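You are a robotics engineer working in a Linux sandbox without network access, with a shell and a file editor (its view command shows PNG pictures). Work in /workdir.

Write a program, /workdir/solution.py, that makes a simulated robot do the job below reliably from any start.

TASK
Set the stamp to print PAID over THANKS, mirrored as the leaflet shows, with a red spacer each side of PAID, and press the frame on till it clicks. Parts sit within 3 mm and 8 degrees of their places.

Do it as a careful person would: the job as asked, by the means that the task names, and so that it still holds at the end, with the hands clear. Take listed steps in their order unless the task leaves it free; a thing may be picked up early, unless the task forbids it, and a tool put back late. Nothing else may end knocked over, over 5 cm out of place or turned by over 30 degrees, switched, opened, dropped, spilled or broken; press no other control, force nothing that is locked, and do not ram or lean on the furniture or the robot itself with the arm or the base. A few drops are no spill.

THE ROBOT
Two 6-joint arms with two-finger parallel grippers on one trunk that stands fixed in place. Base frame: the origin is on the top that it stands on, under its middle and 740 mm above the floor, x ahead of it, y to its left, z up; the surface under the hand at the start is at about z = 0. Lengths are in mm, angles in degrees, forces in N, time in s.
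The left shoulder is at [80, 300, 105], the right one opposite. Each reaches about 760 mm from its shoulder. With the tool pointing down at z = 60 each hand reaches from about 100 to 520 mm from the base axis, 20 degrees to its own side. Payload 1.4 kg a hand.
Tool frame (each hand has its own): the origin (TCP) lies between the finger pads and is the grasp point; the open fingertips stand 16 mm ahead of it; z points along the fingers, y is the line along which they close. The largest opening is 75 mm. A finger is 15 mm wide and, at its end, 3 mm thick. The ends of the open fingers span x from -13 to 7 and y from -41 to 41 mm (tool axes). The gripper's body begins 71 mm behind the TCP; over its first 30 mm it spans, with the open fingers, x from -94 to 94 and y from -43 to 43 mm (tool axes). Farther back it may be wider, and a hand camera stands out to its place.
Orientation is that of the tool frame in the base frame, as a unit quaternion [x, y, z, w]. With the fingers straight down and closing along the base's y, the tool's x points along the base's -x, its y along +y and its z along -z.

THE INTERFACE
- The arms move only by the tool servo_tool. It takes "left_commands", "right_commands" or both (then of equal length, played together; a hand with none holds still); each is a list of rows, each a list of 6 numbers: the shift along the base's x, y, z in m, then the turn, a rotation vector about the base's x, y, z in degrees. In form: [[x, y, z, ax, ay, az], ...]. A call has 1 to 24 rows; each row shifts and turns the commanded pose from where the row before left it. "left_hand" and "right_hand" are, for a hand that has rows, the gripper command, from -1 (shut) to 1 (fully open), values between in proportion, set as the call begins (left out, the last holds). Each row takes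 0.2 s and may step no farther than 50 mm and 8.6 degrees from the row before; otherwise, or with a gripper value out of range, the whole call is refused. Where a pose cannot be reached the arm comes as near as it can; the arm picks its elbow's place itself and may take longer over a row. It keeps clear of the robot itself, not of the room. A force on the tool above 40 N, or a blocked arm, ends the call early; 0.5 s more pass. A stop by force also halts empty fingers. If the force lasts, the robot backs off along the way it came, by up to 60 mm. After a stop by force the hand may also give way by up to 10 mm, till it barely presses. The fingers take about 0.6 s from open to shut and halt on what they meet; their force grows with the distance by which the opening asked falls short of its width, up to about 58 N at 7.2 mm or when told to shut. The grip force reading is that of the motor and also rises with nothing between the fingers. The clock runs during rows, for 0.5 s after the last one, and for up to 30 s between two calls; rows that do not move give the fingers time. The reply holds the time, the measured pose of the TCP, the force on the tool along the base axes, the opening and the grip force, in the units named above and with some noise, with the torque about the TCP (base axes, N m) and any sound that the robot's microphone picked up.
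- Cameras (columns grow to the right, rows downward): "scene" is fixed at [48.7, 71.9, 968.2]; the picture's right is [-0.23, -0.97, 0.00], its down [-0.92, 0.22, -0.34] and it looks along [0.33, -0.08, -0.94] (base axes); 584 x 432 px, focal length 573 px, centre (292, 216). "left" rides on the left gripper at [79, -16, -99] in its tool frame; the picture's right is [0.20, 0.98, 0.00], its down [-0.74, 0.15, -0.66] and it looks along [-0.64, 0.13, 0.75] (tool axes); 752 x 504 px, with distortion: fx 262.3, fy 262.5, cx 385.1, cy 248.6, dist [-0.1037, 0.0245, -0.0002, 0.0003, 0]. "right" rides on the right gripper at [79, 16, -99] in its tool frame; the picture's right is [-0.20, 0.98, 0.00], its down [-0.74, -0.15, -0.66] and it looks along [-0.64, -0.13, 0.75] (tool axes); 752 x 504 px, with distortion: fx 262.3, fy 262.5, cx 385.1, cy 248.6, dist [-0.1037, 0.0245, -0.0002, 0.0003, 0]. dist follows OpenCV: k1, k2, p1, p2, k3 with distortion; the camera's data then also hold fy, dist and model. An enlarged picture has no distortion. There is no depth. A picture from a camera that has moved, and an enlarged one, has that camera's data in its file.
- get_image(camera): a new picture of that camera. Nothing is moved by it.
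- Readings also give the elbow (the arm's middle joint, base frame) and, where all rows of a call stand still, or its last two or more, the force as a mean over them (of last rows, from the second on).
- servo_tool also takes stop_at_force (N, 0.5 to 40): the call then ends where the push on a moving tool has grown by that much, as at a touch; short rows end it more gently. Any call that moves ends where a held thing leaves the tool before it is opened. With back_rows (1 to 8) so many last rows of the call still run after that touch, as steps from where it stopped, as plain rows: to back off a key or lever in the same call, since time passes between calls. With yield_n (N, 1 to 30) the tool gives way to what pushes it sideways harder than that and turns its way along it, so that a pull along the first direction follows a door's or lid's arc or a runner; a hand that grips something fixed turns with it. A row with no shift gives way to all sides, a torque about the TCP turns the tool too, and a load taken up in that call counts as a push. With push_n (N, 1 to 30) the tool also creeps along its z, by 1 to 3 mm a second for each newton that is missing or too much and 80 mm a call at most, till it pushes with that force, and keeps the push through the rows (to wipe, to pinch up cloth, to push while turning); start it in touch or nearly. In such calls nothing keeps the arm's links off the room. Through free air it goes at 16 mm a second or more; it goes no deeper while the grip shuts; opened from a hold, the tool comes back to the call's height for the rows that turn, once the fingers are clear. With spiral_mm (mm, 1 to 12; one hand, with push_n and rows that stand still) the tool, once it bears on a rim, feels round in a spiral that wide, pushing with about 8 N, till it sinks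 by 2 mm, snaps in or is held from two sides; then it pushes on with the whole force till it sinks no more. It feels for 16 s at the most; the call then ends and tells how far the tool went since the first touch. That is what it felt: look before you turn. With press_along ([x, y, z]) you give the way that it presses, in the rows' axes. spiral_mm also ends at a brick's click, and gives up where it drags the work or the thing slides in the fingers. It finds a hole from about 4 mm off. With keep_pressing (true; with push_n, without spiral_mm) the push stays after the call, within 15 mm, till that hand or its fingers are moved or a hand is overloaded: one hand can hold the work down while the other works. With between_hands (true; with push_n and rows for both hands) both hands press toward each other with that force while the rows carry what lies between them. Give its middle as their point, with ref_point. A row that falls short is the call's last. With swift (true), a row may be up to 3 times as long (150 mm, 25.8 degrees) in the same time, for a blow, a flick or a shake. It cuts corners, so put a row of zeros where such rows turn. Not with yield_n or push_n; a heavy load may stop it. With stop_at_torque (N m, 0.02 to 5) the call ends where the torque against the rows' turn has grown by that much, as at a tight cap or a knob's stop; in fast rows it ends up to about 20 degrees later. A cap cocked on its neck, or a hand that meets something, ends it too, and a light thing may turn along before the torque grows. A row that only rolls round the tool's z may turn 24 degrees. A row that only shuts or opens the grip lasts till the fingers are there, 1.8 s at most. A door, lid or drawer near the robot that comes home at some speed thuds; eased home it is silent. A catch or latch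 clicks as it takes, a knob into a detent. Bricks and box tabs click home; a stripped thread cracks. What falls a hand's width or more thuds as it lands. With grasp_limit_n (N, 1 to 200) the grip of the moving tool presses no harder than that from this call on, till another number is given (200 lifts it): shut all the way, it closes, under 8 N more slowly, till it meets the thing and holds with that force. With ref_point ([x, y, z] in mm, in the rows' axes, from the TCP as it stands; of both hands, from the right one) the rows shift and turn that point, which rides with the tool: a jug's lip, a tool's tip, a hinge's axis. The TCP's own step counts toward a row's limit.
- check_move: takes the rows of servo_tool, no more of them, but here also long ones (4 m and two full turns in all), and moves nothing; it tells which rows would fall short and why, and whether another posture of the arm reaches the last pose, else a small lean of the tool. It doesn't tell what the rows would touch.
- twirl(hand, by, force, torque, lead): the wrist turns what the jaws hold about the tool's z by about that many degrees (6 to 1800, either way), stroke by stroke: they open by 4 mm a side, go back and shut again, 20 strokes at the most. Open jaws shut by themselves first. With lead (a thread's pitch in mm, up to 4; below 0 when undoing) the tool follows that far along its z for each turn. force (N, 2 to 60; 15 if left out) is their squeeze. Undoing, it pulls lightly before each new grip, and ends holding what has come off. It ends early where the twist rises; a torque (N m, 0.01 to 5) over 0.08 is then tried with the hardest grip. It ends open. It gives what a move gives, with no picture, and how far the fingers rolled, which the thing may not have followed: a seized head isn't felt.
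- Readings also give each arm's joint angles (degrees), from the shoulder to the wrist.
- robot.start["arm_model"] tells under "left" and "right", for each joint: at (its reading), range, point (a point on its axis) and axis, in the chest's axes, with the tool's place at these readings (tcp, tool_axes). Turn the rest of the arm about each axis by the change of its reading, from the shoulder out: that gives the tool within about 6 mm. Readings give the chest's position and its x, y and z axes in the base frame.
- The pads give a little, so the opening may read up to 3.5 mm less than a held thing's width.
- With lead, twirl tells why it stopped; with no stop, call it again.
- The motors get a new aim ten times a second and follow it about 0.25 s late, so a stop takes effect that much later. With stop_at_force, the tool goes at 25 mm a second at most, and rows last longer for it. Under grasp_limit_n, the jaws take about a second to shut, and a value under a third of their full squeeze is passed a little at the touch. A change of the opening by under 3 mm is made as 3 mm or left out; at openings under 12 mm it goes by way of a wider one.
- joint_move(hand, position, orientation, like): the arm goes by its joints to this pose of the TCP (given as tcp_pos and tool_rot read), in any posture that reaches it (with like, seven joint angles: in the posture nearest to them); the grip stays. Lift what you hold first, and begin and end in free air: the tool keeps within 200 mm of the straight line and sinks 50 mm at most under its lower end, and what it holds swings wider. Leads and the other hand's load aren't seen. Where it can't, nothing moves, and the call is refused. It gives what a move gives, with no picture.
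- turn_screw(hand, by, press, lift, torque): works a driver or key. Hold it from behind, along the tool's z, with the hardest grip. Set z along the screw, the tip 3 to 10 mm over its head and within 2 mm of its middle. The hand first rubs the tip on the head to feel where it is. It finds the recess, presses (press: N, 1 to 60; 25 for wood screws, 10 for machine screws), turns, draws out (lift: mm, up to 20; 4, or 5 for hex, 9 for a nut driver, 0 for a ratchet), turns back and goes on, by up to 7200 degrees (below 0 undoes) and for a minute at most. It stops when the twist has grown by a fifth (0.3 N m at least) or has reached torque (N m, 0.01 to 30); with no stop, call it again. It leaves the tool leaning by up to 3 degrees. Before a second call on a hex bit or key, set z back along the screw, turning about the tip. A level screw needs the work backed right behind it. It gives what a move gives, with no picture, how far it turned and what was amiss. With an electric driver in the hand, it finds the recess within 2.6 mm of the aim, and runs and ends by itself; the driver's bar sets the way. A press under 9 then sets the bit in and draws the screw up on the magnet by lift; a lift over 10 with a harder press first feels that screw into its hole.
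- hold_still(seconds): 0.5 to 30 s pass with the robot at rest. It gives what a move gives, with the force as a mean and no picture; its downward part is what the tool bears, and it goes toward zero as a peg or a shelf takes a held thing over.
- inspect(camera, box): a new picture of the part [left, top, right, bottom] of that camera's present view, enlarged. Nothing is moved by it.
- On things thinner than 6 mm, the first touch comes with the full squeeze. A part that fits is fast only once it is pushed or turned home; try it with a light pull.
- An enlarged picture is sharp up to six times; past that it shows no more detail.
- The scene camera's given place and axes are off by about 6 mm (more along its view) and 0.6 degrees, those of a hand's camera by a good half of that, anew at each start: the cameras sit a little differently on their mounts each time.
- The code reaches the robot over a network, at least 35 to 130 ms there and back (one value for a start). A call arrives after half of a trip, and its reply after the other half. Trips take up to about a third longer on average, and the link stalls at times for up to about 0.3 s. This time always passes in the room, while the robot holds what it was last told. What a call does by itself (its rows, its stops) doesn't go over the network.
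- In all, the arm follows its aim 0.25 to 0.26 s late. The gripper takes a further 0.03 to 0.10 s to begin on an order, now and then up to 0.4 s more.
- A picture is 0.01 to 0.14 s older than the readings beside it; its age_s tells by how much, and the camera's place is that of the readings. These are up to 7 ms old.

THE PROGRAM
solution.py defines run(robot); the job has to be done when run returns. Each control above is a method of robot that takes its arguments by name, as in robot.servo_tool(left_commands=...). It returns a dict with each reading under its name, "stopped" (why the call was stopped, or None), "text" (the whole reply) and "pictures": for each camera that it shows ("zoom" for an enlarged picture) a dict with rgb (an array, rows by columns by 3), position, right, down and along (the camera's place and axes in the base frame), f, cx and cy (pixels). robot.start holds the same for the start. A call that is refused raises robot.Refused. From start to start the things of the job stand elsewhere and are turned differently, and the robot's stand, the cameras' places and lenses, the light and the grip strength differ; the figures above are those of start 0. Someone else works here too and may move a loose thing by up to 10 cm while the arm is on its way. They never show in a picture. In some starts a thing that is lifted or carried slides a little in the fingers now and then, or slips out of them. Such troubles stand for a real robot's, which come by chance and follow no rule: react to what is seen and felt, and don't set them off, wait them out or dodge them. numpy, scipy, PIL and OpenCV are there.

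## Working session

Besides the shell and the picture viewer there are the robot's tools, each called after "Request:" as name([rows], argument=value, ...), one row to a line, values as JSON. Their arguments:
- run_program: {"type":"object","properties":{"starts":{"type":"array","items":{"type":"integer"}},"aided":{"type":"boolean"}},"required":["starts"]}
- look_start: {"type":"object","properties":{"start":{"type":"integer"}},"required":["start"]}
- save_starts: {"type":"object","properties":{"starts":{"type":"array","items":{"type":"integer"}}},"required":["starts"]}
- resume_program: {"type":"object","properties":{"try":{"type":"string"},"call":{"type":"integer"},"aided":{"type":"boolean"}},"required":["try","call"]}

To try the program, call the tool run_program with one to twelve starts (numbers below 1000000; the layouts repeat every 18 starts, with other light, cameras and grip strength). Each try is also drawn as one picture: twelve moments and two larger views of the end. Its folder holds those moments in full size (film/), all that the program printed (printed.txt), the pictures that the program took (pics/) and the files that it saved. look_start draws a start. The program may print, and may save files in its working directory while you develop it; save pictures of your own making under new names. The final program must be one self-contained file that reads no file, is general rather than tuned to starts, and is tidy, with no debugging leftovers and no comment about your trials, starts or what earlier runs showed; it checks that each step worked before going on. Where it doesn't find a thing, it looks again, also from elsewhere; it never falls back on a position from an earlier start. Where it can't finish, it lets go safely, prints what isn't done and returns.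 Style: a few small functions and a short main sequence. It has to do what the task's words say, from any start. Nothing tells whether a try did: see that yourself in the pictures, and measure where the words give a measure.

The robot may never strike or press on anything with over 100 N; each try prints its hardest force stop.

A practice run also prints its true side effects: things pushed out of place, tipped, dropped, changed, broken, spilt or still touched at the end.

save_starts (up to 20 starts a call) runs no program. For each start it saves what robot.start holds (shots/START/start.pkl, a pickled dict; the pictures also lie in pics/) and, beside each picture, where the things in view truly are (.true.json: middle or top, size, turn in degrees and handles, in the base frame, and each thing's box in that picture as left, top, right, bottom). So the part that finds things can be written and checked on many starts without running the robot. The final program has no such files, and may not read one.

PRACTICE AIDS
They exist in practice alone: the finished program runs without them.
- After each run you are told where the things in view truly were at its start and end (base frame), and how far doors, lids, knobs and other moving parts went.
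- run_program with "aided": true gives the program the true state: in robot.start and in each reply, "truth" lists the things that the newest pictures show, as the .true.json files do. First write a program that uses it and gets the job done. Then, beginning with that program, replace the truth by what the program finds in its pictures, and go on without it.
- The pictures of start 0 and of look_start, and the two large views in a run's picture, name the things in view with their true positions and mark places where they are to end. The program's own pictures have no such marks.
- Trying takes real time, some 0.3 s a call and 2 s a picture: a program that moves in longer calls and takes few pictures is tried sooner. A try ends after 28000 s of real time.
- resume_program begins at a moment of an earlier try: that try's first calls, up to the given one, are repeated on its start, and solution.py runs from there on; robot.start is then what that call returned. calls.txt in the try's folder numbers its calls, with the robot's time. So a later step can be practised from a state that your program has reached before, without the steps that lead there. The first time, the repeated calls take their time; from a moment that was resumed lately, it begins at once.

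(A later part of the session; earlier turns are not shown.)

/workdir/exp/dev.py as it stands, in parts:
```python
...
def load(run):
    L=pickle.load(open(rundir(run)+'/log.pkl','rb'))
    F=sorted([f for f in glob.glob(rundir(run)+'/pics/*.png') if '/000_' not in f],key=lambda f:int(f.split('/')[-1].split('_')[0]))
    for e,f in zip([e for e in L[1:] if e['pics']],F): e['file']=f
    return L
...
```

```bash
cd /workdir && cat src/f_plan.py src/g_act.py
```

```text
# ---------------------------------------------------------------- choosing grips and places

LEANS = (0, -12, 12, -24, 24, -36, 36)  # above 0 the fingers' heel comes down, below 0 the camera
SIDES = (X, -X, Y, -Y)
HOVER = 45


def grips(thing):
    """Tool poses that take the thing across two faces, the most upright first."""
    for lean, axis, sense in product(LEANS, (1,) if thing.name == FRAME else (1, 0, 2), (1, -1)):
        across = sense * thing.T[:3, axis]
        if abs(across[2]) < .5:
            standing = thing.name != FRAME and abs(thing.T[2, 2]) > .7
            tips = (13 if standing else 2 if thing.name == FRAME else 4) + 7 * np.sin(np.radians(abs(lean)))
            along = unit(np.cross(across, -Z))
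            yield (pose([*thing.place[:2], thing.foot + tips], np.c_[along, across, np.cross(along, across)])
                   @ pose((standing * np.clip(lean / 6, -4, 0), 0, 0)) @ turn(y=lean) @ pose(-TIP))


def in_hand(thing, grip):
    return Thing(thing.name, inv(grip) @ thing.T)


def fits(arm, grip, gap, heights, foot=0):
    """Whether the open hand has room at this pose, and reaches it from above."""
    points = arm.points(raised(grip, -foot), gap)
    return headroom(heights, points) > 2 and trunk_room(points) > 3 and arm.reaches(grip, raised(grip, 38))


def seating(bench, left, load, slot):
    """The likeness of a held thing with which the hand can set it in the slot, the camera over the filled side."""
    for T in load.likenesses():
        tool = slot @ inv(T)
        if (T[1, 1] > .9 and T[2, 2] < -.88 and left.reaches(tool, raised(tool, HOVER))
                and route(bench, left, raised(tool, HOVER), pose(unit(left.foot - slot[:3, 3]) * 10) @ tool)):
            return T


def rest_lean(load, up):
    """The lean at which a held thing, let go, comes to rest with this side up."""
    for T in load.likenesses():
        x, y, z = T[:3, :3] @ up
        lean = np.degrees(np.arctan2(x, -z))
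        if abs(y) < .3 and abs(lean) < 61:
            return np.clip(lean, -40, 40), T


def useful(left, thing, slot, heights):
    """Whether the left hand could take it from here and seat it, or else stand it up."""
    for grip in grips(thing):
        load = in_hand(thing, grip)
        if (load.T[1, 1] > .9 and load.T[2, 2] < -.99 if thing.upright else rest_lean(load, Z)):
            if fits(left, grip, round(load.width + 12), heights) and left.ease(grip) > 10:
                return True
    return False


def staging(bench, arm, left, load, ups, slot, without=None):
    """Tool poses for setting a held thing down on clear, even ground where it is of use to the left hand."""
    heights = bench.heights(16, without)
    free = room(~bench.step & ~bench.solid() & (heights == 0))
    spots = [p for p in TABLE[::10, ::10].reshape(-1, 3) if p[0] > 130 and free[cells(p)] > 22
             and 190 < left.place_of(p)[0] < 410 and 170 < arm.place_of(p)[0] < 430 and left.place_of(p)[1] > -15]
    spots.sort(key=lambda p: -min(free[cells(p)], 50) + .1 * max(left.place_of(p)[0], arm.place_of(p)[0]))
    for lean, T in filter(None, (rest_lean(load, up) for up in ups)):
        for spot, roll in product(spots[:40:2], (0, 30, -30, 60, -60, 90, -90)):
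            tool = pose(spot) @ turn(z=heading(spot - arm.foot) + roll) @ DOWN @ turn(y=lean) @ pose(-T[:3, 3])
            up = (tool @ T)[:3, abs((tool @ T)[2, :3]).argmax()]
            rest = Thing(load.name, pose(spot, aligning(up * np.sign(up[2]), Z) @ (tool @ T)[:3, :3]))
            tool, rest.T = raised(tool, -rest.foot), raised(rest.T, -rest.foot)
            if (free[cells(rest.points)].min() > 8 and fits(arm, tool, round(load.width + 12), heights)
                    and any(useful(left, Thing(load.name, like), slot, heights) for like in rest.likenesses())):
                yield tool, rest


def choose_grip(bench, arm, left, thing, slot):
    """A grip that brings the thing a step on: into its slot, upright to the left hand, or at least nearer."""
    heights = bench.heights(3, thing)
    options = [g for g in grips(thing) if fits(arm, g, round(in_hand(thing, g).width + 12), heights, thing.foot)]
    options.sort(key=lambda g: -min(arm.ease(g, raised(g, 38)), 7) - min(trunk_room(arm.points(g, 28)), 25) / 3)
    allowed = lru_cache(lambda i: route(bench, arm, raised(options[i], 38), options[i]))
    tests = [lambda load: arm is left and load.name != UNREAD and seating(bench, left, load, slot) is not None] + [
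        lambda load, ups=ups: any(staging(bench, arm, left, load, ups, slot, thing)) for ups in ([Z], SIDES)]
    for test, i in product(tests, range(len(options))):
        if test(in_hand(thing, options[i])) and allowed(i):
            return options[i]
    raise OutOfReach(f"the {arm.name} hand has no grip on the {thing.name}")


def route(bench, arm, goal, *onward):
    """A short way to a pose that keeps well clear of the things and that the robot allows, or None."""
    heights, ends, tight = bench.heights(15), (arm.pose, goal), []
    spare = [clearance(heights, arm.points(T)) - 2 for T in ends]
    first, last = ([[], *([hub] for hub in arm.hubs(T))] for T in ends)
    for via in sorted((a + b for a, b in product(first, last)), key=len):
        way = arm.path(*via, goal)
        lack = max(min(35, *(s + .4 * apart(T[:3, 3], end[:3, 3]) for s, end in zip(spare, ends)))
                   - clearance(heights, arm.points(T)) for T in way[1:])
        if lack > 0:
            tight.append((lack, via, way))
        elif arm.allows(*via, goal, *onward):
            return way
    tight.sort(key=lambda entry: entry[0])
    return next((way for lack, via, way in tight[:2] if lack < 25 and arm.allows(*via, goal, *onward)), None)


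# ---------------------------------------------------------------- moving things

SURVEY = {  # radius, bearing and lean of the poses from which each hand looks the table over
    "left": ((300, 0, 0), (300, 33, 0), (300, 62, 0), (150, 125, 0), (150, 90, 0), (150, 45, 0), (170, 0, 0)),
    "right": ((300, 0, 0), (300, 25, 0), (300, 50, 0), (420, 28, 12), (420, 5, 12), (175, 5, -15), (160, 60, -15), (150, 100, 0)),
}


def travel(bench, arm, *goals, gap=None):
    """Go to the first of these poses that can be reached, and come to rest."""
    way = next(filter(None, (route(bench, arm, goal) for goal in goals if arm.reaches(goal))), None)
    if way is None:
        raise OutOfReach(f"the {arm.name} arm has no way there")
    if arm.play(rows(way + way[-1:] * 3), gap)["stopped"]:
        raise Setback(f"the {arm.name} arm was stopped on its way")


def lift(arm, height, **options):
    while height > 20 and not arm.reaches(raised(arm.pose, height)):
        height -= 5
    arm.move(raised(arm.pose, height), **options)


def park(bench, arm):
    rest = arm.polar(210, -15, 125)
    if apart(arm.pose[:3, 3], rest[:3, 3]) > 30:
        with suppress(Setback):
            travel(bench, arm, rest)


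def calibrate(arm):
    views = []
    for radius, bearing, lean in SURVEY[arm.name][2::-1]:
        arm.play(rows(arm.path(arm.polar(radius, bearing, 110, lean))), 75)
        views.append(arm.look(apply(arm.pose, (6, 0, 15)), 48))
    arm.calibrate(views)


def survey(bench, arm, swing=0):
    for radius, bearing, lean in SURVEY[arm.name]:
        T = arm.polar(radius, bearing + swing, 110, lean)
        if radius <= 300 or headroom(bench.heights(12), arm.points(T)) > 10:
            with suppress(Setback):
                travel(bench, arm, T, gap=75)
                bench.scan(arm)
    park(bench, arm)


def visit(bench, arm, point):
    """Look at a place from close by. Gives the thing that is nearest to it."""
    bearing, heights = heading(point - arm.foot), bench.heights(12)
    views = [pose([*point[:2], 15]) @ turn(z=bearing + roll) @ DOWN @ turn(y=lean) @ pose((-ahead, 0, -95))
             for ahead, lean in ((30, 0), (30, 20), (-25, 0), (-25, -15), (-90, -15), (-160, 0))
             for roll in (0, 45, -45, 90, -90)]
    views = [T for T in views if clearance(heights, arm.points(T)) > 15 and arm.place_of(T[:3, 3])[0] > 140]
    travel(bench, arm, *views, gap=None if arm.load else 75)
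    return bench.scan(arm, point)


def approach(bench, arm, thing):
    """Look closely at a thing, which may have been moved. Gives it as it is now."""
    names = (thing.name, UNREAD) if thing.name != UNREAD else (*GLYPHS, UNREAD)
    seen = visit(bench, arm, thing.place)
    if not (seen and seen.name in names and apart(seen.place, thing.place) < 120) and thing in bench.things:
        seen = bench.examine(arm, thing.name if thing.name in (MOUNT, FRAME, SPACER) else UNREAD, thing.place)
        if seen:
            arm.level(seen)
        elif thing.name != MOUNT:
            thing.name = None
    if not (seen and seen.name in names):
        raise Setback(f"the {names[0]} is not where it was")
    return seen


def check_load(arm):
    """See how the held thing sits in the fingers: it can slide, and turn about the line of the grip."""
    thing = arm.carried()
    slack = np.r_[3, 3, 3, .1 + 6 * abs(arm.load.T[1, :3]).round()]
    seen = follow(arm.look(thing.place, thing.shape.radius + 7), thing, 7, slack)
    debug("load", offset(arm.carried().T, thing.T), seen)
    arm.load.T = inv(arm.pose) @ thing.T
    return seen


def take(bench, arm, thing, grip):
    held = in_hand(thing, grip)
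    travel(bench, arm, raised(grip, 38), gap=held.width + 12)
    height, reach = 38, 24
    for _ in range(8):
        if not follow(arm.look(thing.place, thing.shape.radius + reach + 3), thing, reach):
            raise Setback(f"the {thing.name} is not where it was")
        arm.level(thing)
        grip = thing.T @ inv(held.T)
        if apart(grip[:3, 3], arm.pose[:3, 3]) < 3 or height == 38:
            height = {38: 24, 24: 7, 7: 0}[height]
        arm.move(raised(grip, height), 10)
        if height == 0:
            break
        reach = 5
    else:
        raise Setback(f"the hand did not settle over the {thing.name}")
    if norm(grip[:3, 3] - arm.pose[:3, 3]) > 1.3:
        arm.move(grip)
    arm.grip(0)
    held.T[[0, 2], 3] = apply(inv(arm.pose), thing.place)[[0, 2]]
    arm.load = held
    bench.things.remove(thing)
    lift(arm, 55)
    check_load(arm)


def lower(arm, depth, step=3):
    """Go down till the hand is held up, and ease off. Tells whether it touched."""
    start, lags = arm.pose[2, 3], []
    for i in range(1, int(depth / step) + 1):
        arm.play([[0, 0, -step / 1000, 0, 0, 0]])
        lags.append(arm.pose[2, 3] - (start - i * step))
        if i > 2 and lags[-1] > np.median(lags[1:-1][:4]) + 3:
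            arm.play([[0, 0, .002, 0, 0, 0]])
            return True
    return False


def set_down(bench, arm, left, slot):
    """Set the load down where the left hand can go on with it."""
    def plan():
        for ups in ([Z], SIDES):
            for tool, rest in staging(bench, arm, left, arm.load, ups, slot):
                if route(bench, arm, raised(tool, 38), tool):
                    return tool, rest
        raise Setback(f"no room for the {arm.load.name}")

    visit(bench, arm, plan()[1].place)
    check_load(arm)
    tool, rest = plan()
    travel(bench, arm, raised(tool, 38))
    arm.move(raised(tool, 26))
    lower(arm, 48)
    rest.T[:3, 3] = arm.carried().place
    arm.grip(arm.load.width + 12)
    arm.load = None
    bench.things.append(rest)
    lift(arm, 45)
```

```bash
cd /workdir && cat src/h_stamp.py src/z_main.py exp/logger.py build.py exp/ed.py; cat exp/cover.py exp/cover_set.py
```

```text
# ---------------------------------------------------------------- the stamp

ROWS = ((15.5, (SPACER, *"DIAP", SPACER)), (-15.5, "SKNAHT"))  # as seen from above, left to right
DEPTH, FRAME_SLOT = 9.2, pose((0, 0, 4.4))


def slots():
    """Each block's name, its pose in the mount's axes and its play on the open side."""
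    for y, names in ROWS:
        for i, name in enumerate(names):
            yield name, pose((14 * i - 35.9, y, SHAPES[name].size[2] / 2 - DEPTH)), min(5, .9 + 14 * (5 - i))


class Stamp:
    """The mount and the parts in it, which are posed in the mount's axes."""

    def __init__(self, bench, arm):
        self.bench, self.arm, self.parts = bench, arm, []
        self.locate(bench.named(MOUNT)[0].place - arm.foot)

    def locate(self, lengthwise):
        """Find the mount from above. Of its two ends, this one is to be its x."""
        seen = approach(self.bench, self.arm, self.bench.named(MOUNT)[0])
        self.mount = Thing(MOUNT, max(seen.likenesses(), key=lambda T: T[:3, 0] @ lengthwise))

    def sight(self, reach=4):
        """Look at the mount past the fingers and what they hold."""
        view = self.arm.look(self.mount.place, 54 + reach, hiding=True)
        view.screens += [(self.mount.T @ part.T, part.shape.boxes) for part in self.parts]
        tilt = 2 if reach > 4 else .3
        if not follow(view, self.mount, reach, (10, 10, 10, tilt, tilt, 4)):
            raise Setback("the mount is not where it was")
        if reach > 4:
            self.arm.level(self.mount)
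        return self.arm.view(view.picture)

    def holds(self, view, part):
        """How plainly the picture shows the part's top where it belongs."""
        T = self.mount.T @ part.T
        if part.name == SPACER:
            return np.mean(view.sample(view.pixels(apply(T, GRID[10:-10, 16:-8] - 2.5 * Z)))[..., 1] > .6)
        face = view.sample(view.pixels(apply(T, GRID)), ink_map(view, T[:3, 3]))
        return cv2.matchTemplate(face, TEMPLATES[part.name], cv2.TM_CCOEFF_NORMED).max()

    def miss(self, slot):
        """Where the load is, seen from a pose in the mount's axes."""
        return offset(self.mount.T @ slot, self.arm.carried().T)

    def shift(self, by):
        """Move the hand along the mount's axes, and look."""
        self.arm.move(pose(self.mount.T[:3, :3] @ by) @ self.arm.pose, 3)
        return self.sight()

    def hover(self, slot):
        """Bring the load high over its slot, and see just where both are."""
        arm = self.arm
        travel(self.bench, arm, raised(self.mount.T @ slot @ inv(arm.load.T), HOVER))
        check_load(arm)
        self.sight(22)
        arm.move(raised(self.mount.T @ slot @ inv(arm.load.T), 36))
        view = self.sight(6)
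        debug("hover", *[f"{p.name} {self.holds(view, p):.2f}" for p in self.parts])

    def align(self, slot, tolerance):
        """Bring the load to a pose in the mount's axes."""
        arm, gain = self.arm, 1
        for _ in range(7):
            arm.move(nudge(arm.carried().T, gain * offset(arm.carried().T, self.mount.T @ slot)) @ inv(arm.load.T), 8)
            self.sight()
            debug("align", self.miss(slot), arm.force)
            if (abs(self.miss(slot)) < tolerance).all():
                return
            if self.miss(slot)[2] > 7:
                raise Setback(f"the {arm.load.name} is held up above its place")
            gain = .75


def seat(stamp, slot, play):
    """Lower the held block into the channel beside its neighbour, and slide it up against it."""
    arm, beside = stamp.arm, slot @ pose((play, 0, 0))
    stamp.hover(beside)
    along_row = .6 if play < 2 else 2.5
    if play < 2:
        stamp.align(raised(beside, 28), (along_row, 1, 3, 2, 2, 1.5))
    stamp.align(raised(beside, 13), (along_row + .3, .8, 2.5, 2, 2, 1.5))
    tips = apply(slot @ inv(arm.load.T), hand_points(14))[:, 2].min()
    height = np.clip(2 - tips, 1.5, 4)
    stamp.shift((0, 0, height - stamp.miss(slot)[2]))
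    debug("down", stamp.miss(slot), arm.force, tips)
    if stamp.miss(slot)[2] > DEPTH - 1.5:
        raise Setback(f"the {arm.load.name} did not enter the channel")
    for _ in range(4):
        before = stamp.miss(slot)
        stamp.shift((-before[0] - .7 if play > 2 else 0, 0, height - before[2]))
        debug("slide", stamp.miss(slot), arm.force, stamp.mount.place)
        if play < 2 or stamp.miss(slot)[0] < .3 or stamp.miss(slot)[0] > before[0] - .3:
            break
    stamp.parts.append(Thing(arm.load.name, slot))
    arm.grip(22)
    arm.load = None
    lift(arm, 24)
    arm.move(raised(arm.pose, 20), gap=60)
    view = stamp.sight(8)
    debug("end", *[f"{p.name} {stamp.holds(view, p):.2f}" for p in stamp.parts])
    if min(stamp.holds(view, p) for p in stamp.parts) < .4:
        raise Lost("a part is out of its slot")


def cap(stamp):
    """Lower the held frame over the blocks and press it home."""
    arm = stamp.arm
    stamp.hover(FRAME_SLOT)
    for x, y in ((-.6, 0), (-.6, .8), (-.6, -.8), (-1.8, 0), (.6, 0)):
        stamp.align(FRAME_SLOT @ pose((x, y, 20)), (.6, .5, 2, 1.5, 1.5, .6))
        stamp.shift((0, 0, 3 - stamp.miss(FRAME_SLOT)[2]))
        debug("down", stamp.miss(FRAME_SLOT), arm.force)
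        if stamp.miss(FRAME_SLOT)[2] < 7:
            break
    else:
        raise Setback("the frame does not go over the blocks")
    for force in (8, 16, 24, 30):
        reply = arm.play([[0] * 6] * 12, push_n=force)
        debug("press", force, stamp.miss(FRAME_SLOT), arm.force, reply["text"][:300])
        if "click" in reply["text"]:
            break
    arm.grip(75)
    arm.load = None
    lift(arm, 45)
    part = Thing(FRAME, FRAME_SLOT)
    view = stamp.sight(8)
    seen = Thing(FRAME, stamp.mount.T @ part.T)
    debug("end", follow(view, seen, 5), offset(stamp.mount.T @ part.T, seen.T))


# ---------------------------------------------------------------- the job


def look_for(bench, arms, *names):
    """Survey the table anew till such a thing shows."""
    for swing in (0, -10, 10):
        if bench.named(*names):
            return
        bench.things = bench.named(MOUNT)
        park(bench, arms[0])
        for arm in arms[::-1]:
            survey(bench, arm, swing)
        debug("things", *[f"{t.name}{t.place.round().astype(int).tolist()}{'' if t.upright else '*'}" for t in bench.things])
    if not bench.named(*names):
        raise Lost(f"no {names[0]} is in sight")


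def pick_up(bench, arms, name, slot, swap):
    """Take the part, or else a block that has to be stood up to be read."""
    left, right = arms
    look_for(bench, arms, name, *[UNREAD] * (name in GLYPHS))
    thing = min(bench.named(name) or bench.named(UNREAD), key=lambda t: (not t.upright, left.place_of(t.place)[0]))
    arm = left if (left.place_of(thing.place)[0] < max(410, right.place_of(thing.place)[0])) != swap else right
    park(bench, arms[arm is left])
    thing = approach(bench, arm, thing)
    debug("take", arm.name, thing.name, thing.place, round(thing.T[2, 2], 2))
    if thing.name in (name, UNREAD):
        take(bench, arm, thing, choose_grip(bench, arm, left, thing, slot))


def install(bench, arms, stamp, name, slot, finish):
    """Get a part to the left hand, by way of the table if need be, and put it in. Tells whether that worked."""
    left, swap, misses = arms[0], False, 0
    for _ in range(36):
        place, holder = stamp.mount.T @ slot, next((arm for arm in arms if arm.load), None)
        ready = seating(bench, left, left.load, place) if left.load and left.load.name == name and misses < 3 else None
        try:
            if ready is not None:
                left.load.T, misses = ready, misses + 1
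                if misses > 1:
                    stamp.locate(stamp.mount.T[:3, 0])
                finish()
                return True
            if holder:
                set_down(bench, holder, left, place)
                swap, misses = False, 0
            else:
                pick_up(bench, arms, name, place, swap)
        except Setback as setback:
            swap ^= isinstance(setback, OutOfReach)
            for arm in arms:
                if arm.pose[2, 3] < 85:
                    with suppress(Slip):
                        lift(arm, 40)
    return False


def run(robot):
    arms, bench = [Arm(robot, name) for name in ("left", "right")], Bench()
    for arm in arms:
        calibrate(arm)
        park(bench, arm)
    look_for(bench, arms, MOUNT)
    stamp = Stamp(bench, arms[0])
    for name, slot, play in slots():
        if not install(bench, arms, stamp, name, slot, lambda: seat(stamp, slot, play)):
            return
    install(bench, arms, stamp, FRAME, FRAME_SLOT, lambda: cap(stamp))
    park(bench, arms[0])


# ---- development harness
import pickle, traceback, time as _time
np.set_printoptions(suppress=True, precision=2, linewidth=200)
LOG = []; DBG = open('dbg.txt', 'w')
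def tname(t):
    n = t['name']; return SPACER if 'spacer' in n else n[7].upper() if n.startswith('letter') else MOUNT if 'mount' in n else FRAME if 'frame' in n else n
class Spy:
    def __init__(s, r):
        s._r = r; s.start = r.start; s.Refused = r.Refused; s.truth = r.start.get('truth'); s.n = 0; s._log('start', {}, r.start)
    def _log(s, kind, kw, r):
        e = {k: v for k, v in r.items() if k != 'pictures'}; e['kind'] = kind; e['args'] = kw; e['n'] = s.n; s.n += 1
        e['pics'] = {c: {k: v for k, v in p.items() if k != 'rgb'} for c, p in (r.get('pictures') or {}).items()}
        if r.get('truth'): s.truth = r['truth']
        s.last = r; LOG.append(e)
    def __getattr__(s, name):
        f = getattr(s._r, name)
        def g(**kw):
            r = f(**kw); s._log(name, kw, r); return r
        return g
def note(**kw): LOG[-1].setdefault('notes', {}).update(kw)
_look = Arm.look
def _look2(self, *a, **k):
    v = _look(self, *a, **k); v.n = LOG[-1]['n']; note(T=v.T, screens=v.screens, tool=self.pose, arm=self.name); return v
Arm.look = _look2
def debug(*a):
    print(LOG[-1]['n'], *[' '.join('%5.1f' % x for x in b) + ' |' if isinstance(b, np.ndarray) else b for b in a], file=DBG, flush=True)
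def _init(self, m):
    Exception.__init__(self, m); debug('SETBACK', m); SETBACKS.append(m)
    if len(SETBACKS) > 14: raise Lost('too many setbacks')
SETBACKS = []
_choose = choose_grip
def choose_grip(bench, arm, left, thing, slot):
    try: return _choose(bench, arm, left, thing, slot)
    except OutOfReach:
        note(state=dict(things=[(t.name, t.T) for t in bench.things], ground=np.packbits(bench.ground), step=np.packbits(bench.step), thing=bench.things.index(thing), slot=slot, arm=arm.name,
                        arms={a.name: (a.tilts, a.joints, a.reading, a.gap) for a in (arm, left)})); raise
Setback.__init__ = _init
_fit = fit; _last = [None]
def fit(view, shape, T, *a, **k):
    r = _fit(view, shape, T, *a, **k); _last[0] = r; return r
def _note(view, name, val):
    d = LOG[view.n].setdefault('notes', {}); d['fit%s%d' % (name, len(d))] = val
_follow = follow
def follow(view, thing, *a, **k):
    r = _follow(view, thing, *a, **k); _note(view, thing.name, _last[0])
    if not r: debug('follow failed', thing.name, view.n, round(_last[0][1], 2))
    return r
_identify = identify
def identify(view, kind, point):
    name, T = _identify(view, kind, point); _note(view, name or kind, (T, _fit(view, SHAPES[name], T, (.15,))[1] if name else 0)); LOG[view.n]['notes']['spot'] = (kind, point); return name, T
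_run = run
def run(robot):
    spy = Spy(robot); t0 = _time.process_time()
    try: _run(spy)
    except Exception as e: traceback.print_exc(file=DBG); DBG.flush(); print(repr(e))
    finally:
        pickle.dump(LOG, open('log.pkl', 'wb')); print('calls', spy.n, 'cpu', round(_time.process_time() - t0))
import sys,glob
parts=sorted(glob.glob('/workdir/src/[a-y]_*.py'))
args=sys.argv[1:]
if args==['final']: parts+=['/workdir/src/z_main.py']
elif not args: parts+=['/workdir/src/z_main.py','/workdir/exp/logger.py']
else: parts+=['/workdir/exp/'+a for a in args]+['/workdir/exp/logger.py']
s=''.join(open(p).read() for p in parts); compile(s,'solution.py','exec'); open('/workdir/solution.py','w').write(s); print(len(s.splitlines()),'lines')
def sub(f,a,b,n=1):
    f='/workdir/src/'+f if '/' not in f else f
    s=open(f).read(); assert s.count(a)>=1,(f,a); assert n==0 or s.count(a)==n,(f,a,s.count(a)); open(f,'w').write(s.replace(a,b))
def func(f,name,new):
    """replace a top-level function or class"""
    import re
    f='/workdir/src/'+f; s=open(f).read()
    m=re.search(r'^(def|class) %s\b.*?(?=^\S|\Z)'%name,s,re.S|re.M); assert m,name
    tail='\n\n' if m.end()<len(s) else ''
    open(f,'w').write(s[:m.start()]+(new.strip('\n')+'\n'+tail if new else '')+s[m.end():])
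def meth(f,name,new):
    import re
    f='/workdir/src/'+f; s=open(f).read()
    m=re.search(r'^    def %s\b.*?\n(?=\n    \S|\n\n\S|\Z)'%name,s,re.S|re.M); assert m,name
    open(f,'w').write(s[:m.start()]+(new.strip('\n')+'\n' if new else '')+s[m.end()+(0 if new else 1):])
from dev import *
from st import Fake
import st as S_
start=pickle.load(open('/workdir/shots/0/start.pkl','rb')); r=Fake(start); arms={n:Arm(r,n) for n in ('left','right')}
exec(open('/workdir/exp/cover_set.py').read())
best=np.zeros(TABLE.shape[:2])
for n,a in arms.items():
    a.gap=75
    for rad,b,lean in SURVEY[n]:
        T=a.polar(rad,b,110,lean); a.reading=T; v=a.view(start['pictures'][n])
        rays=unit(TABLE-v.eye); seen=(-rays[...,2]>.6)&(rays@v.T[:3,2]>.45); seen[seen]=v.shows(TABLE[seen]); seen=morph(seen,cv2.MORPH_ERODE,20)
        best=np.maximum(best,seen*-rays[...,2]); print(n,rad,b,lean,'trunk %.0f'%trunk_room(a.points(T)),'ease %.0f'%a.ease(T),'cam r %.0f z %.0f'%(a.place_of(v.eye)[0],v.eye[2]),a.chain.solve(T)[0].round())
im=cv2.applyColorMap((np.clip((best-.5)*2,0,1)*255).astype('u1'),cv2.COLORMAP_VIRIDIS); im=cv2.resize(im[::-1,::-1],None,fx=2,fy=2,interpolation=0); H,W=best.shape
def px(p): i,j=cells(np.array(p,float)); return int(2*(W-j)),int(2*(H-i))
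bad=[]
for s in range(18):
    for f in glob.glob(f'/workdir/shots/{s}/pics/*scene*.true.json')+glob.glob(f'/workdir/shots/{s}/pics/*left*.true.json')+glob.glob(f'/workdir/shots/{s}/pics/*right*.true.json'):
        for t in json.load(open(f)):
            if tname(t) and 'centre' in t:
                cv2.circle(im,px(t['centre']),3,(0,0,255),-1)
                if best[cells(np.array(t['centre']))]<.68: bad.append((s,tname(t),tuple(t['centre'][:2]),round(best[cells(np.array(t['centre']))],2)))
print(sorted(set(bad)))
for p in ((0,0),(60,300),(60,-300)): cv2.circle(im,px(p),50,(255,255,255),1)
cv2.imwrite('/workdir/pics/m.png',im[100:950,100:1050])
SURVEY = {
    "left": ((300, 0, 0), (300, 33, 0), (300, 62, 0), (170, 85, 18), (170, 128, 18), (150, 45, 0), (170, 0, 0)),
    "right": ((300, 0, 0), (300, 25, 0), (300, 50, 0), (420, 28, 12), (420, 5, 12), (175, -5, -15), (160, 55, -15), (135, 105, 3)),
}
```

```bash
cd /workdir && python - <<'E'
import json,glob
f=glob.glob('shots/0/pics/*scene*.true.json')[0]
d=json.load(open(f)); print(type(d), list(d)[:5]); 
for k,v in d.items(): print(k, str(v)[:600])
E
cat exp/dev.py exp/st.py
```

```text
<class 'dict'> ['time_s', 'things']
time_s 0.0
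things [{'name': 'stamp mount', 'centre': [336.0, 84.0, 18.0], 'size': [108.0, 58.0, 35.0], 'yaw': -28.0, 'tilt': 0, 'foot_top_z': [0.0, 35.0], 'box': [218, 212, 270, 283]}, {'name': 'blank spacer', 'centre': [388.0, 0.0, 7.0], 'size': [14.0, 16.0, 21.0], 'yaw': -9.0, 'tilt': 90, 'foot_top_z': [0.0, 14.0], 'box': [279, 206, 291, 218]}, {'name': 'letter p block', 'centre': [489.0, 3.0, 7.0], 'size': [14.0, 16.0, 26.0], 'yaw': -168.0, 'tilt': 90, 'foot_top_z': [0.0, 14.0], 'box': [264, 155, 280, 169]}, {'name': 'letter a block', 'centre': [477.0, -249.0, 21.0], 'size': [14.0, 16.0, 26.0], 'yaw': -79.0,
import pickle,glob,time,sys,json
import numpy as np
np.set_printoptions(suppress=True,precision=2,linewidth=220)
for f in sorted(glob.glob('/workdir/src/[a-y]_*.py')): exec(compile(open(f).read(),f,'exec'))
import os
if os.path.exists('/workdir/pics/m.png'): os.remove('/workdir/pics/m.png')
def rundir(run):
    a,_,b=str(run).partition(':'); return glob.glob(f'/workdir/runs/{int(a):03d}_start{b or "*"}')[0]
def load(run):
    L=pickle.load(open(rundir(run)+'/log.pkl','rb'))
    F=sorted([f for f in glob.glob(rundir(run)+'/pics/*.png') if '/000_' not in f],key=lambda f:int(f.split('/')[-1].split('_')[0]))
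    for e,f in zip([e for e in L[1:] if e['pics']],F): e['file']=f
    return L
def pic(run,e):
    (c,p),=e['pics'].items(); f=e['file']; return dict(p,rgb=np.ascontiguousarray(cv2.imread(f)[...,::-1]))
def mkview(run,e):
    p=pic(run,e); v=View(p,e['notes']['T'],e['notes']['screens']); v.rgb=p['rgb']; return v
def draw(v,name,T,im=None,k=1,col=(0,255,0)):
    im=cv2.resize(v.rgb[...,::-1],None,fx=k,fy=k,interpolation=cv2.INTER_CUBIC) if im is None else im
    P,D,L,w=(SHAPES[name] if isinstance(name,str) else name).edges(apply(inv(T),v.eye)); P=L[np.arange(len(L)),w.argmax(1)]; P=apply(T,P); P=P[v.shows(P)]
    for p in (v.pixels(P)+.5)*k-.5: cv2.circle(im,(int(p[0]*16),int(p[1]*16)),16,col,-1,cv2.LINE_AA,4)
    return im
def sheet(ims,c,f='/workdir/pics/m.png',s=1):
    h=max(i.shape[0] for i in ims);w=max(i.shape[1] for i in ims)
    ims=[cv2.copyMakeBorder(i,0,h-i.shape[0],0,w-i.shape[1],0) for i in ims]
    while len(ims)%c: ims.append(ims[0]*0)
    cv2.imwrite(f,cv2.resize(np.vstack([np.hstack(ims[i:i+c]) for i in range(0,len(ims),c)]),None,fx=s,fy=s,interpolation=cv2.INTER_AREA))
def tname(t):
    n=t['name']; return SPACER if 'spacer' in n else n[7].upper() if n.startswith('letter') else MOUNT if 'mount' in n else FRAME if 'frame' in n else None
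def rd(e,h): return pose(e[h+'_tcp_pos'],Rotation.from_quat(e[h+'_tool_rot']).as_matrix())
from dev import *
class Fake:
    def __init__(s,start): s.start=start
    def check_move(s,**k): return {'text':'ok'}
def restore(run,i=0):
    L=load(run); st=[e['notes']['state'] for e in L if 'state' in e.get('notes',{})][i]
    start=pickle.load(open(f'/workdir/shots/{int(run.split(":")[1])%18}/start.pkl','rb')); r=Fake(start)
    arms={n:Arm(r,n) for n in ('left','right')}
    for n,(tilts,j,rdg,gap) in st['arms'].items(): a=arms[n]; a.tilts,a.joints,a.reading,a.gap=tilts,j,rdg,gap
    b=Bench(); b.things=[Thing(n,T) for n,T in st['things']]; sh=TABLE.shape[:2]
    b.ground=np.unpackbits(st['ground'])[:sh[0]*sh[1]].reshape(sh)>0; b.step=np.unpackbits(st['step'])[:sh[0]*sh[1]].reshape(sh)>0
    return b,arms,st
def picture(b,extra=()):
    h=b.heights(16); free=room(~b.step&~b.solid()&(h==0)); im=np.zeros(h.shape+(3,),'u1'); im[b.ground]=(90,90,90); im[b.solid()]=(60,0,60); im[h>0]+=np.array((0,0,120),'u1'); im[b.step]=(0,255,255); im[free>22]=(0,160,0)
    for p in extra: im[cells(p)]=255
    im=cv2.resize(im[::-1,::-1],None,fx=2,fy=2,interpolation=0); H,W=h.shape
    for t in b.things:
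        i,j=cells(t.place); cv2.putText(im,str(t.name)[:2],(int(2*(W-j))-8,int(2*(H-i))+5),0,.5,(255,255,255),1)
    return im[300:900,250:1050]
if __name__=='__main__':
    b,arms,st=restore(sys.argv[1]); thing=b.things[st['thing']]; arm=arms[st['arm']]; left=arms['left']
    heights=b.heights(3,thing)
    op=[g for g in grips(thing) if fits(arm,g,28,heights,thing.foot)]; print(len(op))
    for g in op[:3]: print(len(list(staging(b,arm,left,in_hand(thing,g),[Z],st['slot'],thing))))
    cv2.imwrite('/workdir/pics/m.png',picture(b))
```

```bash
cd /workdir/exp && sed -i "s/for t in json.load(open(f)):/for t in json.load(open(f))['things']:/" cover.py && python cover.py
```

```text
left 300 0 0 trunk 335 ease 14 cam r 222 z 210 [ 0. 16. 90. 74. 90.  0.]
left 300 33 0 trunk 229 ease 14 cam r 222 z 210 [33. 16. 90. 74. 90.  0.]
left 300 62 0 trunk 112 ease 14 cam r 222 z 210 [62. 16. 90. 74. 90.  0.]
left 170 85 18 trunk 32 ease 25 cam r 66 z 181 [ 85. -30. 130.  63.  90.   0.]
left 170 128 18 trunk 46 ease 25 cam r 66 z 181 [128. -30. 130.  63.  90.   0.]
left 150 45 0 trunk 162 ease 13 cam r 73 z 210 [ 45. -17. 123.  75.  90.   0.]
left 170 0 0 trunk 260 ease 15 cam r 93 z 210 [  0. -13. 119.  73.  90.   0.]
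right 300 0 0 trunk 335 ease 14 cam r 221 z 210 [ 0. 16. 90. 74. 90.  0.]
right 300 25 0 trunk 256 ease 14 cam r 221 z 210 [25. 16. 90. 74. 90.  0.]
right 300 50 0 trunk 171 ease 14 cam r 221 z 210 [50. 16. 90. 74. 90.  0.]
right 420 28 12 trunk 288 ease 18 cam r 322 z 191 [28. 33. 65. 70. 90.  0.]
right 420 5 12 trunk 380 ease 18 cam r 322 z 191 [ 5. 33. 65. 70. 90.  0.]
right 175 -5 -15 trunk 290 ease 5 cam r 125 z 227 [ -5.   2. 110.  83.  90.   0.]
right 160 55 -15 trunk 129 ease 5 cam r 110 z 227 [ 55.  -1. 113.  83.  90.   0.]
right 135 105 3 trunk 35 ease 14 cam r 53 z 205 [105. -24. 126.  74.  90.   0.]
[(0, 'P', (489.0, 3.0), np.float64(0.0)), (4, 'A', (494.0, -9.0), np.float64(0.0)), (4, 'spacer', (457.0, 46.0), np.float64(0.64)), (9, 'N', (430.0, 61.0), np.float64(0.67)), (12, 'spacer', (543.0, -70.0), np.float64(0.64)), (14, 'K', (411.0, -243.0), np.float64(0.0)), (14, 'P', (425.0, 52.0), np.float64(0.67)), (16, 'P', (473.0, 15.0), np.float64(0.0))]
```

View /workdir/pics/m.png

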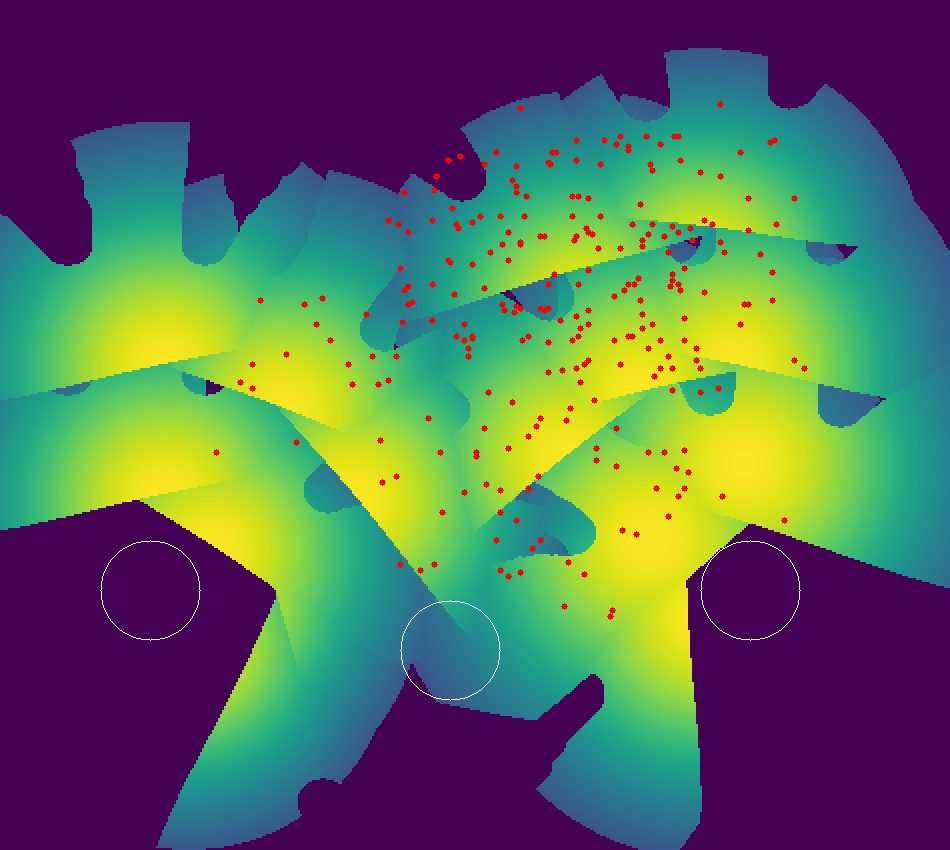

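```bash
cd /workdir/exp && cat > cover_set.py <<'E'
SURVEY = {
    "left": ((300, 0, 0), (300, 33, 0), (300, 62, 0), (170, 85, 18), (170, 130, 18), (150, 45, 0), (170, 0, 0)),
    "right": ((300, 0, 0), (300, 25, 0), (300, 50, 0), (390, 42, 12), (400, 22, 12), (390, 2, 12), (175, -5, -15), (160, 55, -15), (135, 105, 3)),
}
E
python cover.py | tail -1
```

```text
[(0, 'P', (489.0, 3.0), np.float64(0.0)), (0, 'spacer', (484.0, -65.0), np.float64(0.0)), (4, 'A', (494.0, -9.0), np.float64(0.0)), (4, 'spacer', (457.0, 46.0), np.float64(0.0)), (6, 'A', (497.0, -46.0), np.float64(0.0)), (7, 'A', (471.0, -63.0), np.float64(0.0)), (8, 'A', (419.0, 43.0), np.float64(0.67)), (8, 'P', (364.0, 43.0), np.float64(0.67)), (9, 'N', (430.0, 61.0), np.float64(0.67)), (12, 'K', (485.0, -34.0), np.float64(0.0)), (12, 'P', (431.0, 17.0), np.float64(0.68)), (12, 'spacer', (543.0, -70.0), np.float64(0.0)), (13, 'A', (457.0, -67.0), np.float64(0.0)), (13, 'spacer', (443.0, -1.0), np.float64(0.68)), (14, 'P', (425.0, 52.0), np.float64(0.67)), (15, 'H', (464.0, -67.0), np.float64(0.63)), (15, 'spacer', (460.0, 16.0), np.float64(0.0)), (16, 'P', (473.0, 15.0), np.float64(0.0)), (16, 'spacer', (360.0, 45.0), np.float64(0.68))]
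```

View /workdir/pics/m.png

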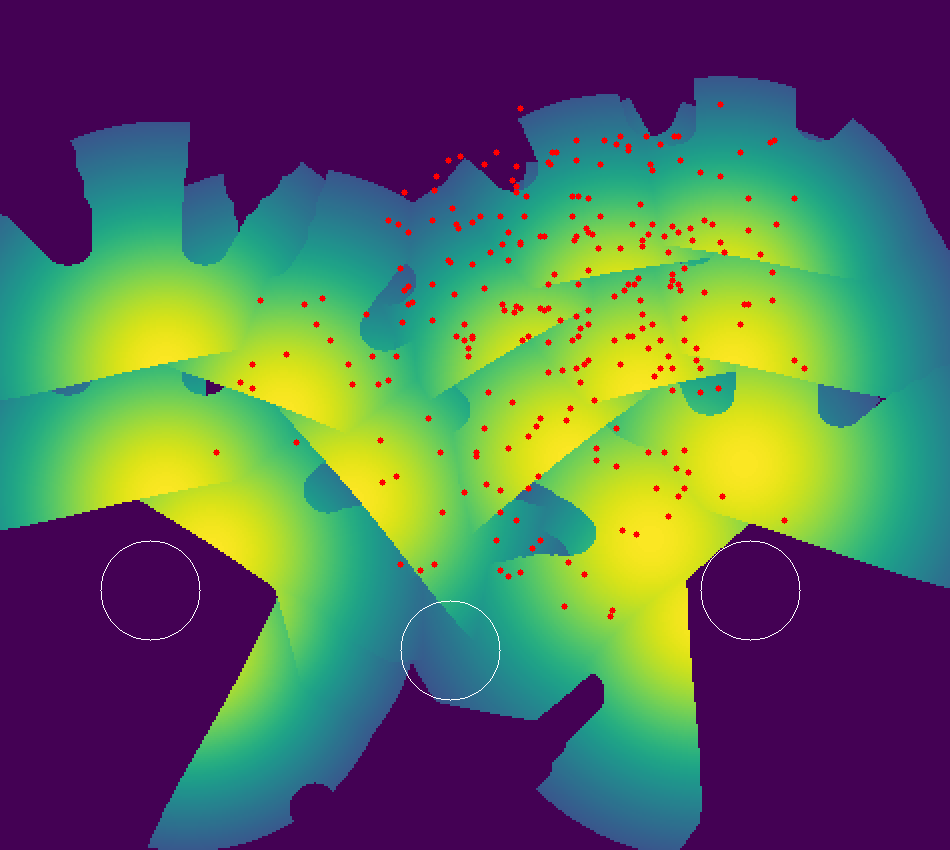

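```bash
cd /workdir/exp && for v in "(425, 37, 12), (420, 22, 12), (410, 3, 12)" "(430, 35, 12), (400, 20, 12), (420, 3, 12)" "(430, 35, 12), (420, 8, 12)" "(420, 36, 12), (420, 28, 12), (410, 6, 12)"; do cat > cover_set.py <<E
SURVEY = {
    "left": ((300, 0, 0), (300, 33, 0), (300, 62, 0), (170, 85, 18), (170, 130, 18), (150, 45, 0), (170, 0, 0)),
    "right": ((300, 0, 0), (300, 25, 0), (300, 50, 0), $v, (175, -5, -15), (160, 55, -15), (135, 105, 3)),
}
E
echo $v; python cover.py | tail -1; done
```

```text
(425, 37, 12), (420, 22, 12), (410, 3, 12)
[(0, 'P', (489.0, 3.0), np.float64(0.67)), (4, 'A', (494.0, -9.0), np.float64(0.67)), (4, 'spacer', (457.0, 46.0), np.float64(0.67)), (8, 'A', (419.0, 43.0), np.float64(0.67)), (9, 'N', (430.0, 61.0), np.float64(0.67)), (12, 'spacer', (543.0, -70.0), np.float64(0.65)), (14, 'P', (425.0, 52.0), np.float64(0.67))]
(430, 35, 12), (400, 20, 12), (420, 3, 12)
[(4, 'spacer', (457.0, 46.0), np.float64(0.0)), (8, 'A', (419.0, 43.0), np.float64(0.67)), (9, 'N', (430.0, 61.0), np.float64(0.67)), (12, 'spacer', (543.0, -70.0), np.float64(0.0)), (14, 'P', (425.0, 52.0), np.float64(0.67))]
(430, 35, 12), (420, 8, 12)
[(1, 'P', (413.0, -215.0), np.float64(0.64)), (4, 'spacer', (457.0, 46.0), np.float64(0.0)), (8, 'A', (419.0, 43.0), np.float64(0.67)), (9, 'N', (430.0, 61.0), np.float64(0.67)), (10, 'N', (418.0, -228.0), np.float64(0.0)), (12, 'spacer', (543.0, -70.0), np.float64(0.0)), (14, 'K', (411.0, -243.0), np.float64(0.0)), (14, 'P', (425.0, 52.0), np.float64(0.67))]
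(420, 36, 12), (420, 28, 12), (410, 6, 12)
[(0, 'P', (489.0, 3.0), np.float64(0.66)), (4, 'A', (494.0, -9.0), np.float64(0.67)), (4, 'spacer', (457.0, 46.0), np.float64(0.64)), (9, 'N', (430.0, 61.0), np.float64(0.67)), (12, 'spacer', (543.0, -70.0), np.float64(0.64)), (14, 'K', (411.0, -243.0), np.float64(0.0)), (14, 'P', (425.0, 52.0), np.float64(0.67)), (16, 'P', (473.0, 15.0), np.float64(0.68))]
```

```bash
cd /workdir/exp && cat t2.py; cat calls.py show.py; ls ../runs | tail -30
```

```text
from dev import *
import copy,re
def joined(parts):
    s=copy.copy(SHAPES[MOUNT])
    s.rows=np.vstack([s.rows]+[p.shape.rows+np.outer([1,0,1,1,0,0,0],p.place) for p in parts])
    s.boxes=np.vstack([s.boxes]+[p.shape.boxes+p.place for p in parts]); return s
run=sys.argv[1]; L=load(run); S=list(slots())
for line in open(rundir(run)+'/dbg.txt'):
    w=line.split()
    if len(w)>1 and w[1] in('hover','end'):
        n=int(w[0]); k=(len(w)-2)//2; e=L[n]; v=mkview(run,e); v.screens=v.screens[:2 if w[1]=='hover' else 1]
        T0,s0=[val for kk,val in e['notes'].items() if kk.startswith('fitmount')][0]
        parts=[Thing(nm,sl.copy()) for nm,sl,_ in S[:k]]
        sh=joined(parts); t0=time.time()
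        res=[]
        for a,b in ((0,0),(0,6),(0,-6),(6,0),(-6,0)):
            T=nudge(T0,[0,0,0,b,a,0]); T=search(v,sh,[T],6,1)[0]; res.append(fit(v,sh,T,slack=(10,10,10,5,5,4))[::-1])
        res.sort(key=lambda r:-r[0]); T=res[0][1]
        for it in range(2):
            for p in parts:
                v2=copy.copy(v); v2.screens=v.screens+[(T,np.vstack([SHAPES[MOUNT].boxes]+[q.shape.boxes+q.place for q in parts if q is not p]))]
                r=max((fit(v2,p.shape,T@p.T@pose((dx,0,0)),(.6,.4,.25,.15),(3,.02,.02,.02,.02,.02)) for dx in ((0,2,4,6) if it==0 else (0,))),key=lambda r:r[1])
                if r[1]>.5: p.T[0,3]=apply(inv(T),r[0][:3,3])[0]
            T,s=fit(v,joined(parts),T,(.6,.4,.25,.15),slack=(10,10,10,5,5,4))
        # up in the reading frame
        tool=e['notes']['tool']; prev=[x for x in L[:n] if 'left_tool_rot' in x][-1]; R=rd(prev,'left')[:3,:3]@tool[:3,:3].T
        tr=[t for t in e['truth'] if tname(t) not in (None,MOUNT) and t['centre'][2]>55]
        print(n,w[1][0],k,'old %.2f'%s0,(R@T0[:3,2])[:2]*57.3,'new %.2f'%s,(R@T[:3,2])[:2]*57.3,'agree',sum(norm(offset(res[0][1],r[1])[3:])<1 for r in res),'d',offset(T0,T).round(1),'true tilt',[t['tilt'] for t in tr],'x',np.array([p.T[0,3]-S[i][1][0,3] for i,p in enumerate(parts)]).round(1),flush=True)
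        if n>int(sys.argv[2]): break
# calls.py run lo-hi [thing]
from dev import *
L=load(sys.argv[1]); lo,hi=map(int,sys.argv[2].split('-')); who=sys.argv[3:] 
for e in L[lo:hi+1]:
    a=e['args']
    if e['kind']=='servo_tool':
        h='left' if 'left_commands' in a else 'right'
        c=np.array(a[h+'_commands']); print(e['n'],h[0],len(c),(c.sum(0)*[1000,1000,1000,1,1,1]).round(1),'' if a.get(h+'_hand') is None else 'g%.0f'%((a[h+'_hand']+1)*37.5),e[h+'_tcp_pos'],e[h+'_finger_gap'],e[h+'_ft_force'],e['stopped'] or '',[l for l in e['text'].splitlines() if 'sound' in l or 'hear' in l or 'click' in l or 'thud' in l] or '')
    elif e['kind']=='check_move': print(e['n'],'check',e['text'][:150])
    elif e['pics'] and who and e.get('truth'): print('   ',e['n'],[(tname(t),t['centre'],t['yaw'],t.get('tilt')) for t in e['truth'] if tname(t) in who])
# show.py run n1 n2 ... : pictures with noted fits
from dev import *
run=sys.argv[1]; L=load(run); a=sys.argv[2:]; s=.5; c=4
ns=[]
for x in a:
    if x.startswith('s='): s=float(x[2:])
    elif x.startswith('c='): c=int(x[2:])
    elif '-' in x: lo,hi=map(int,x.split('-')); ns+=[e['n'] for e in L[lo:hi+1] if 'T' in e.get('notes',{})]
    else: ns.append(max(e['n'] for e in L[:int(x)+1] if e['pics']))
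ims=[]
for n in ns:
    e=L[n]; v=mkview(run,e); im=np.ascontiguousarray(v.rgb[...,::-1]); txt=str(n)
    for k,val in e['notes'].items():
        if k.startswith('fit'): im=draw(v,k[3:].rstrip('0123456789'),val[0],im); txt+=f' {k[3:9]} {val[1]:.2f}'
    cv2.putText(im,txt,(5,28),0,.9,(0,255,255),2); ims.append(im)
sheet(ims,min(c,len(ims)),s=s)
007_start17
007_start2
007_start5
007_start7
007_start9
008_start2
009_start5
010_start4
011_start9
012_start9
013_start9
014_start9
015_start7
015_start9
016_start1
016_start5
016_start7
016_start9
017_start1
017_start2
017_start3
017_start5
017_start7
017_start9
018_start1
018_start11
018_start16
018_start3
018_start5
018_start9
```

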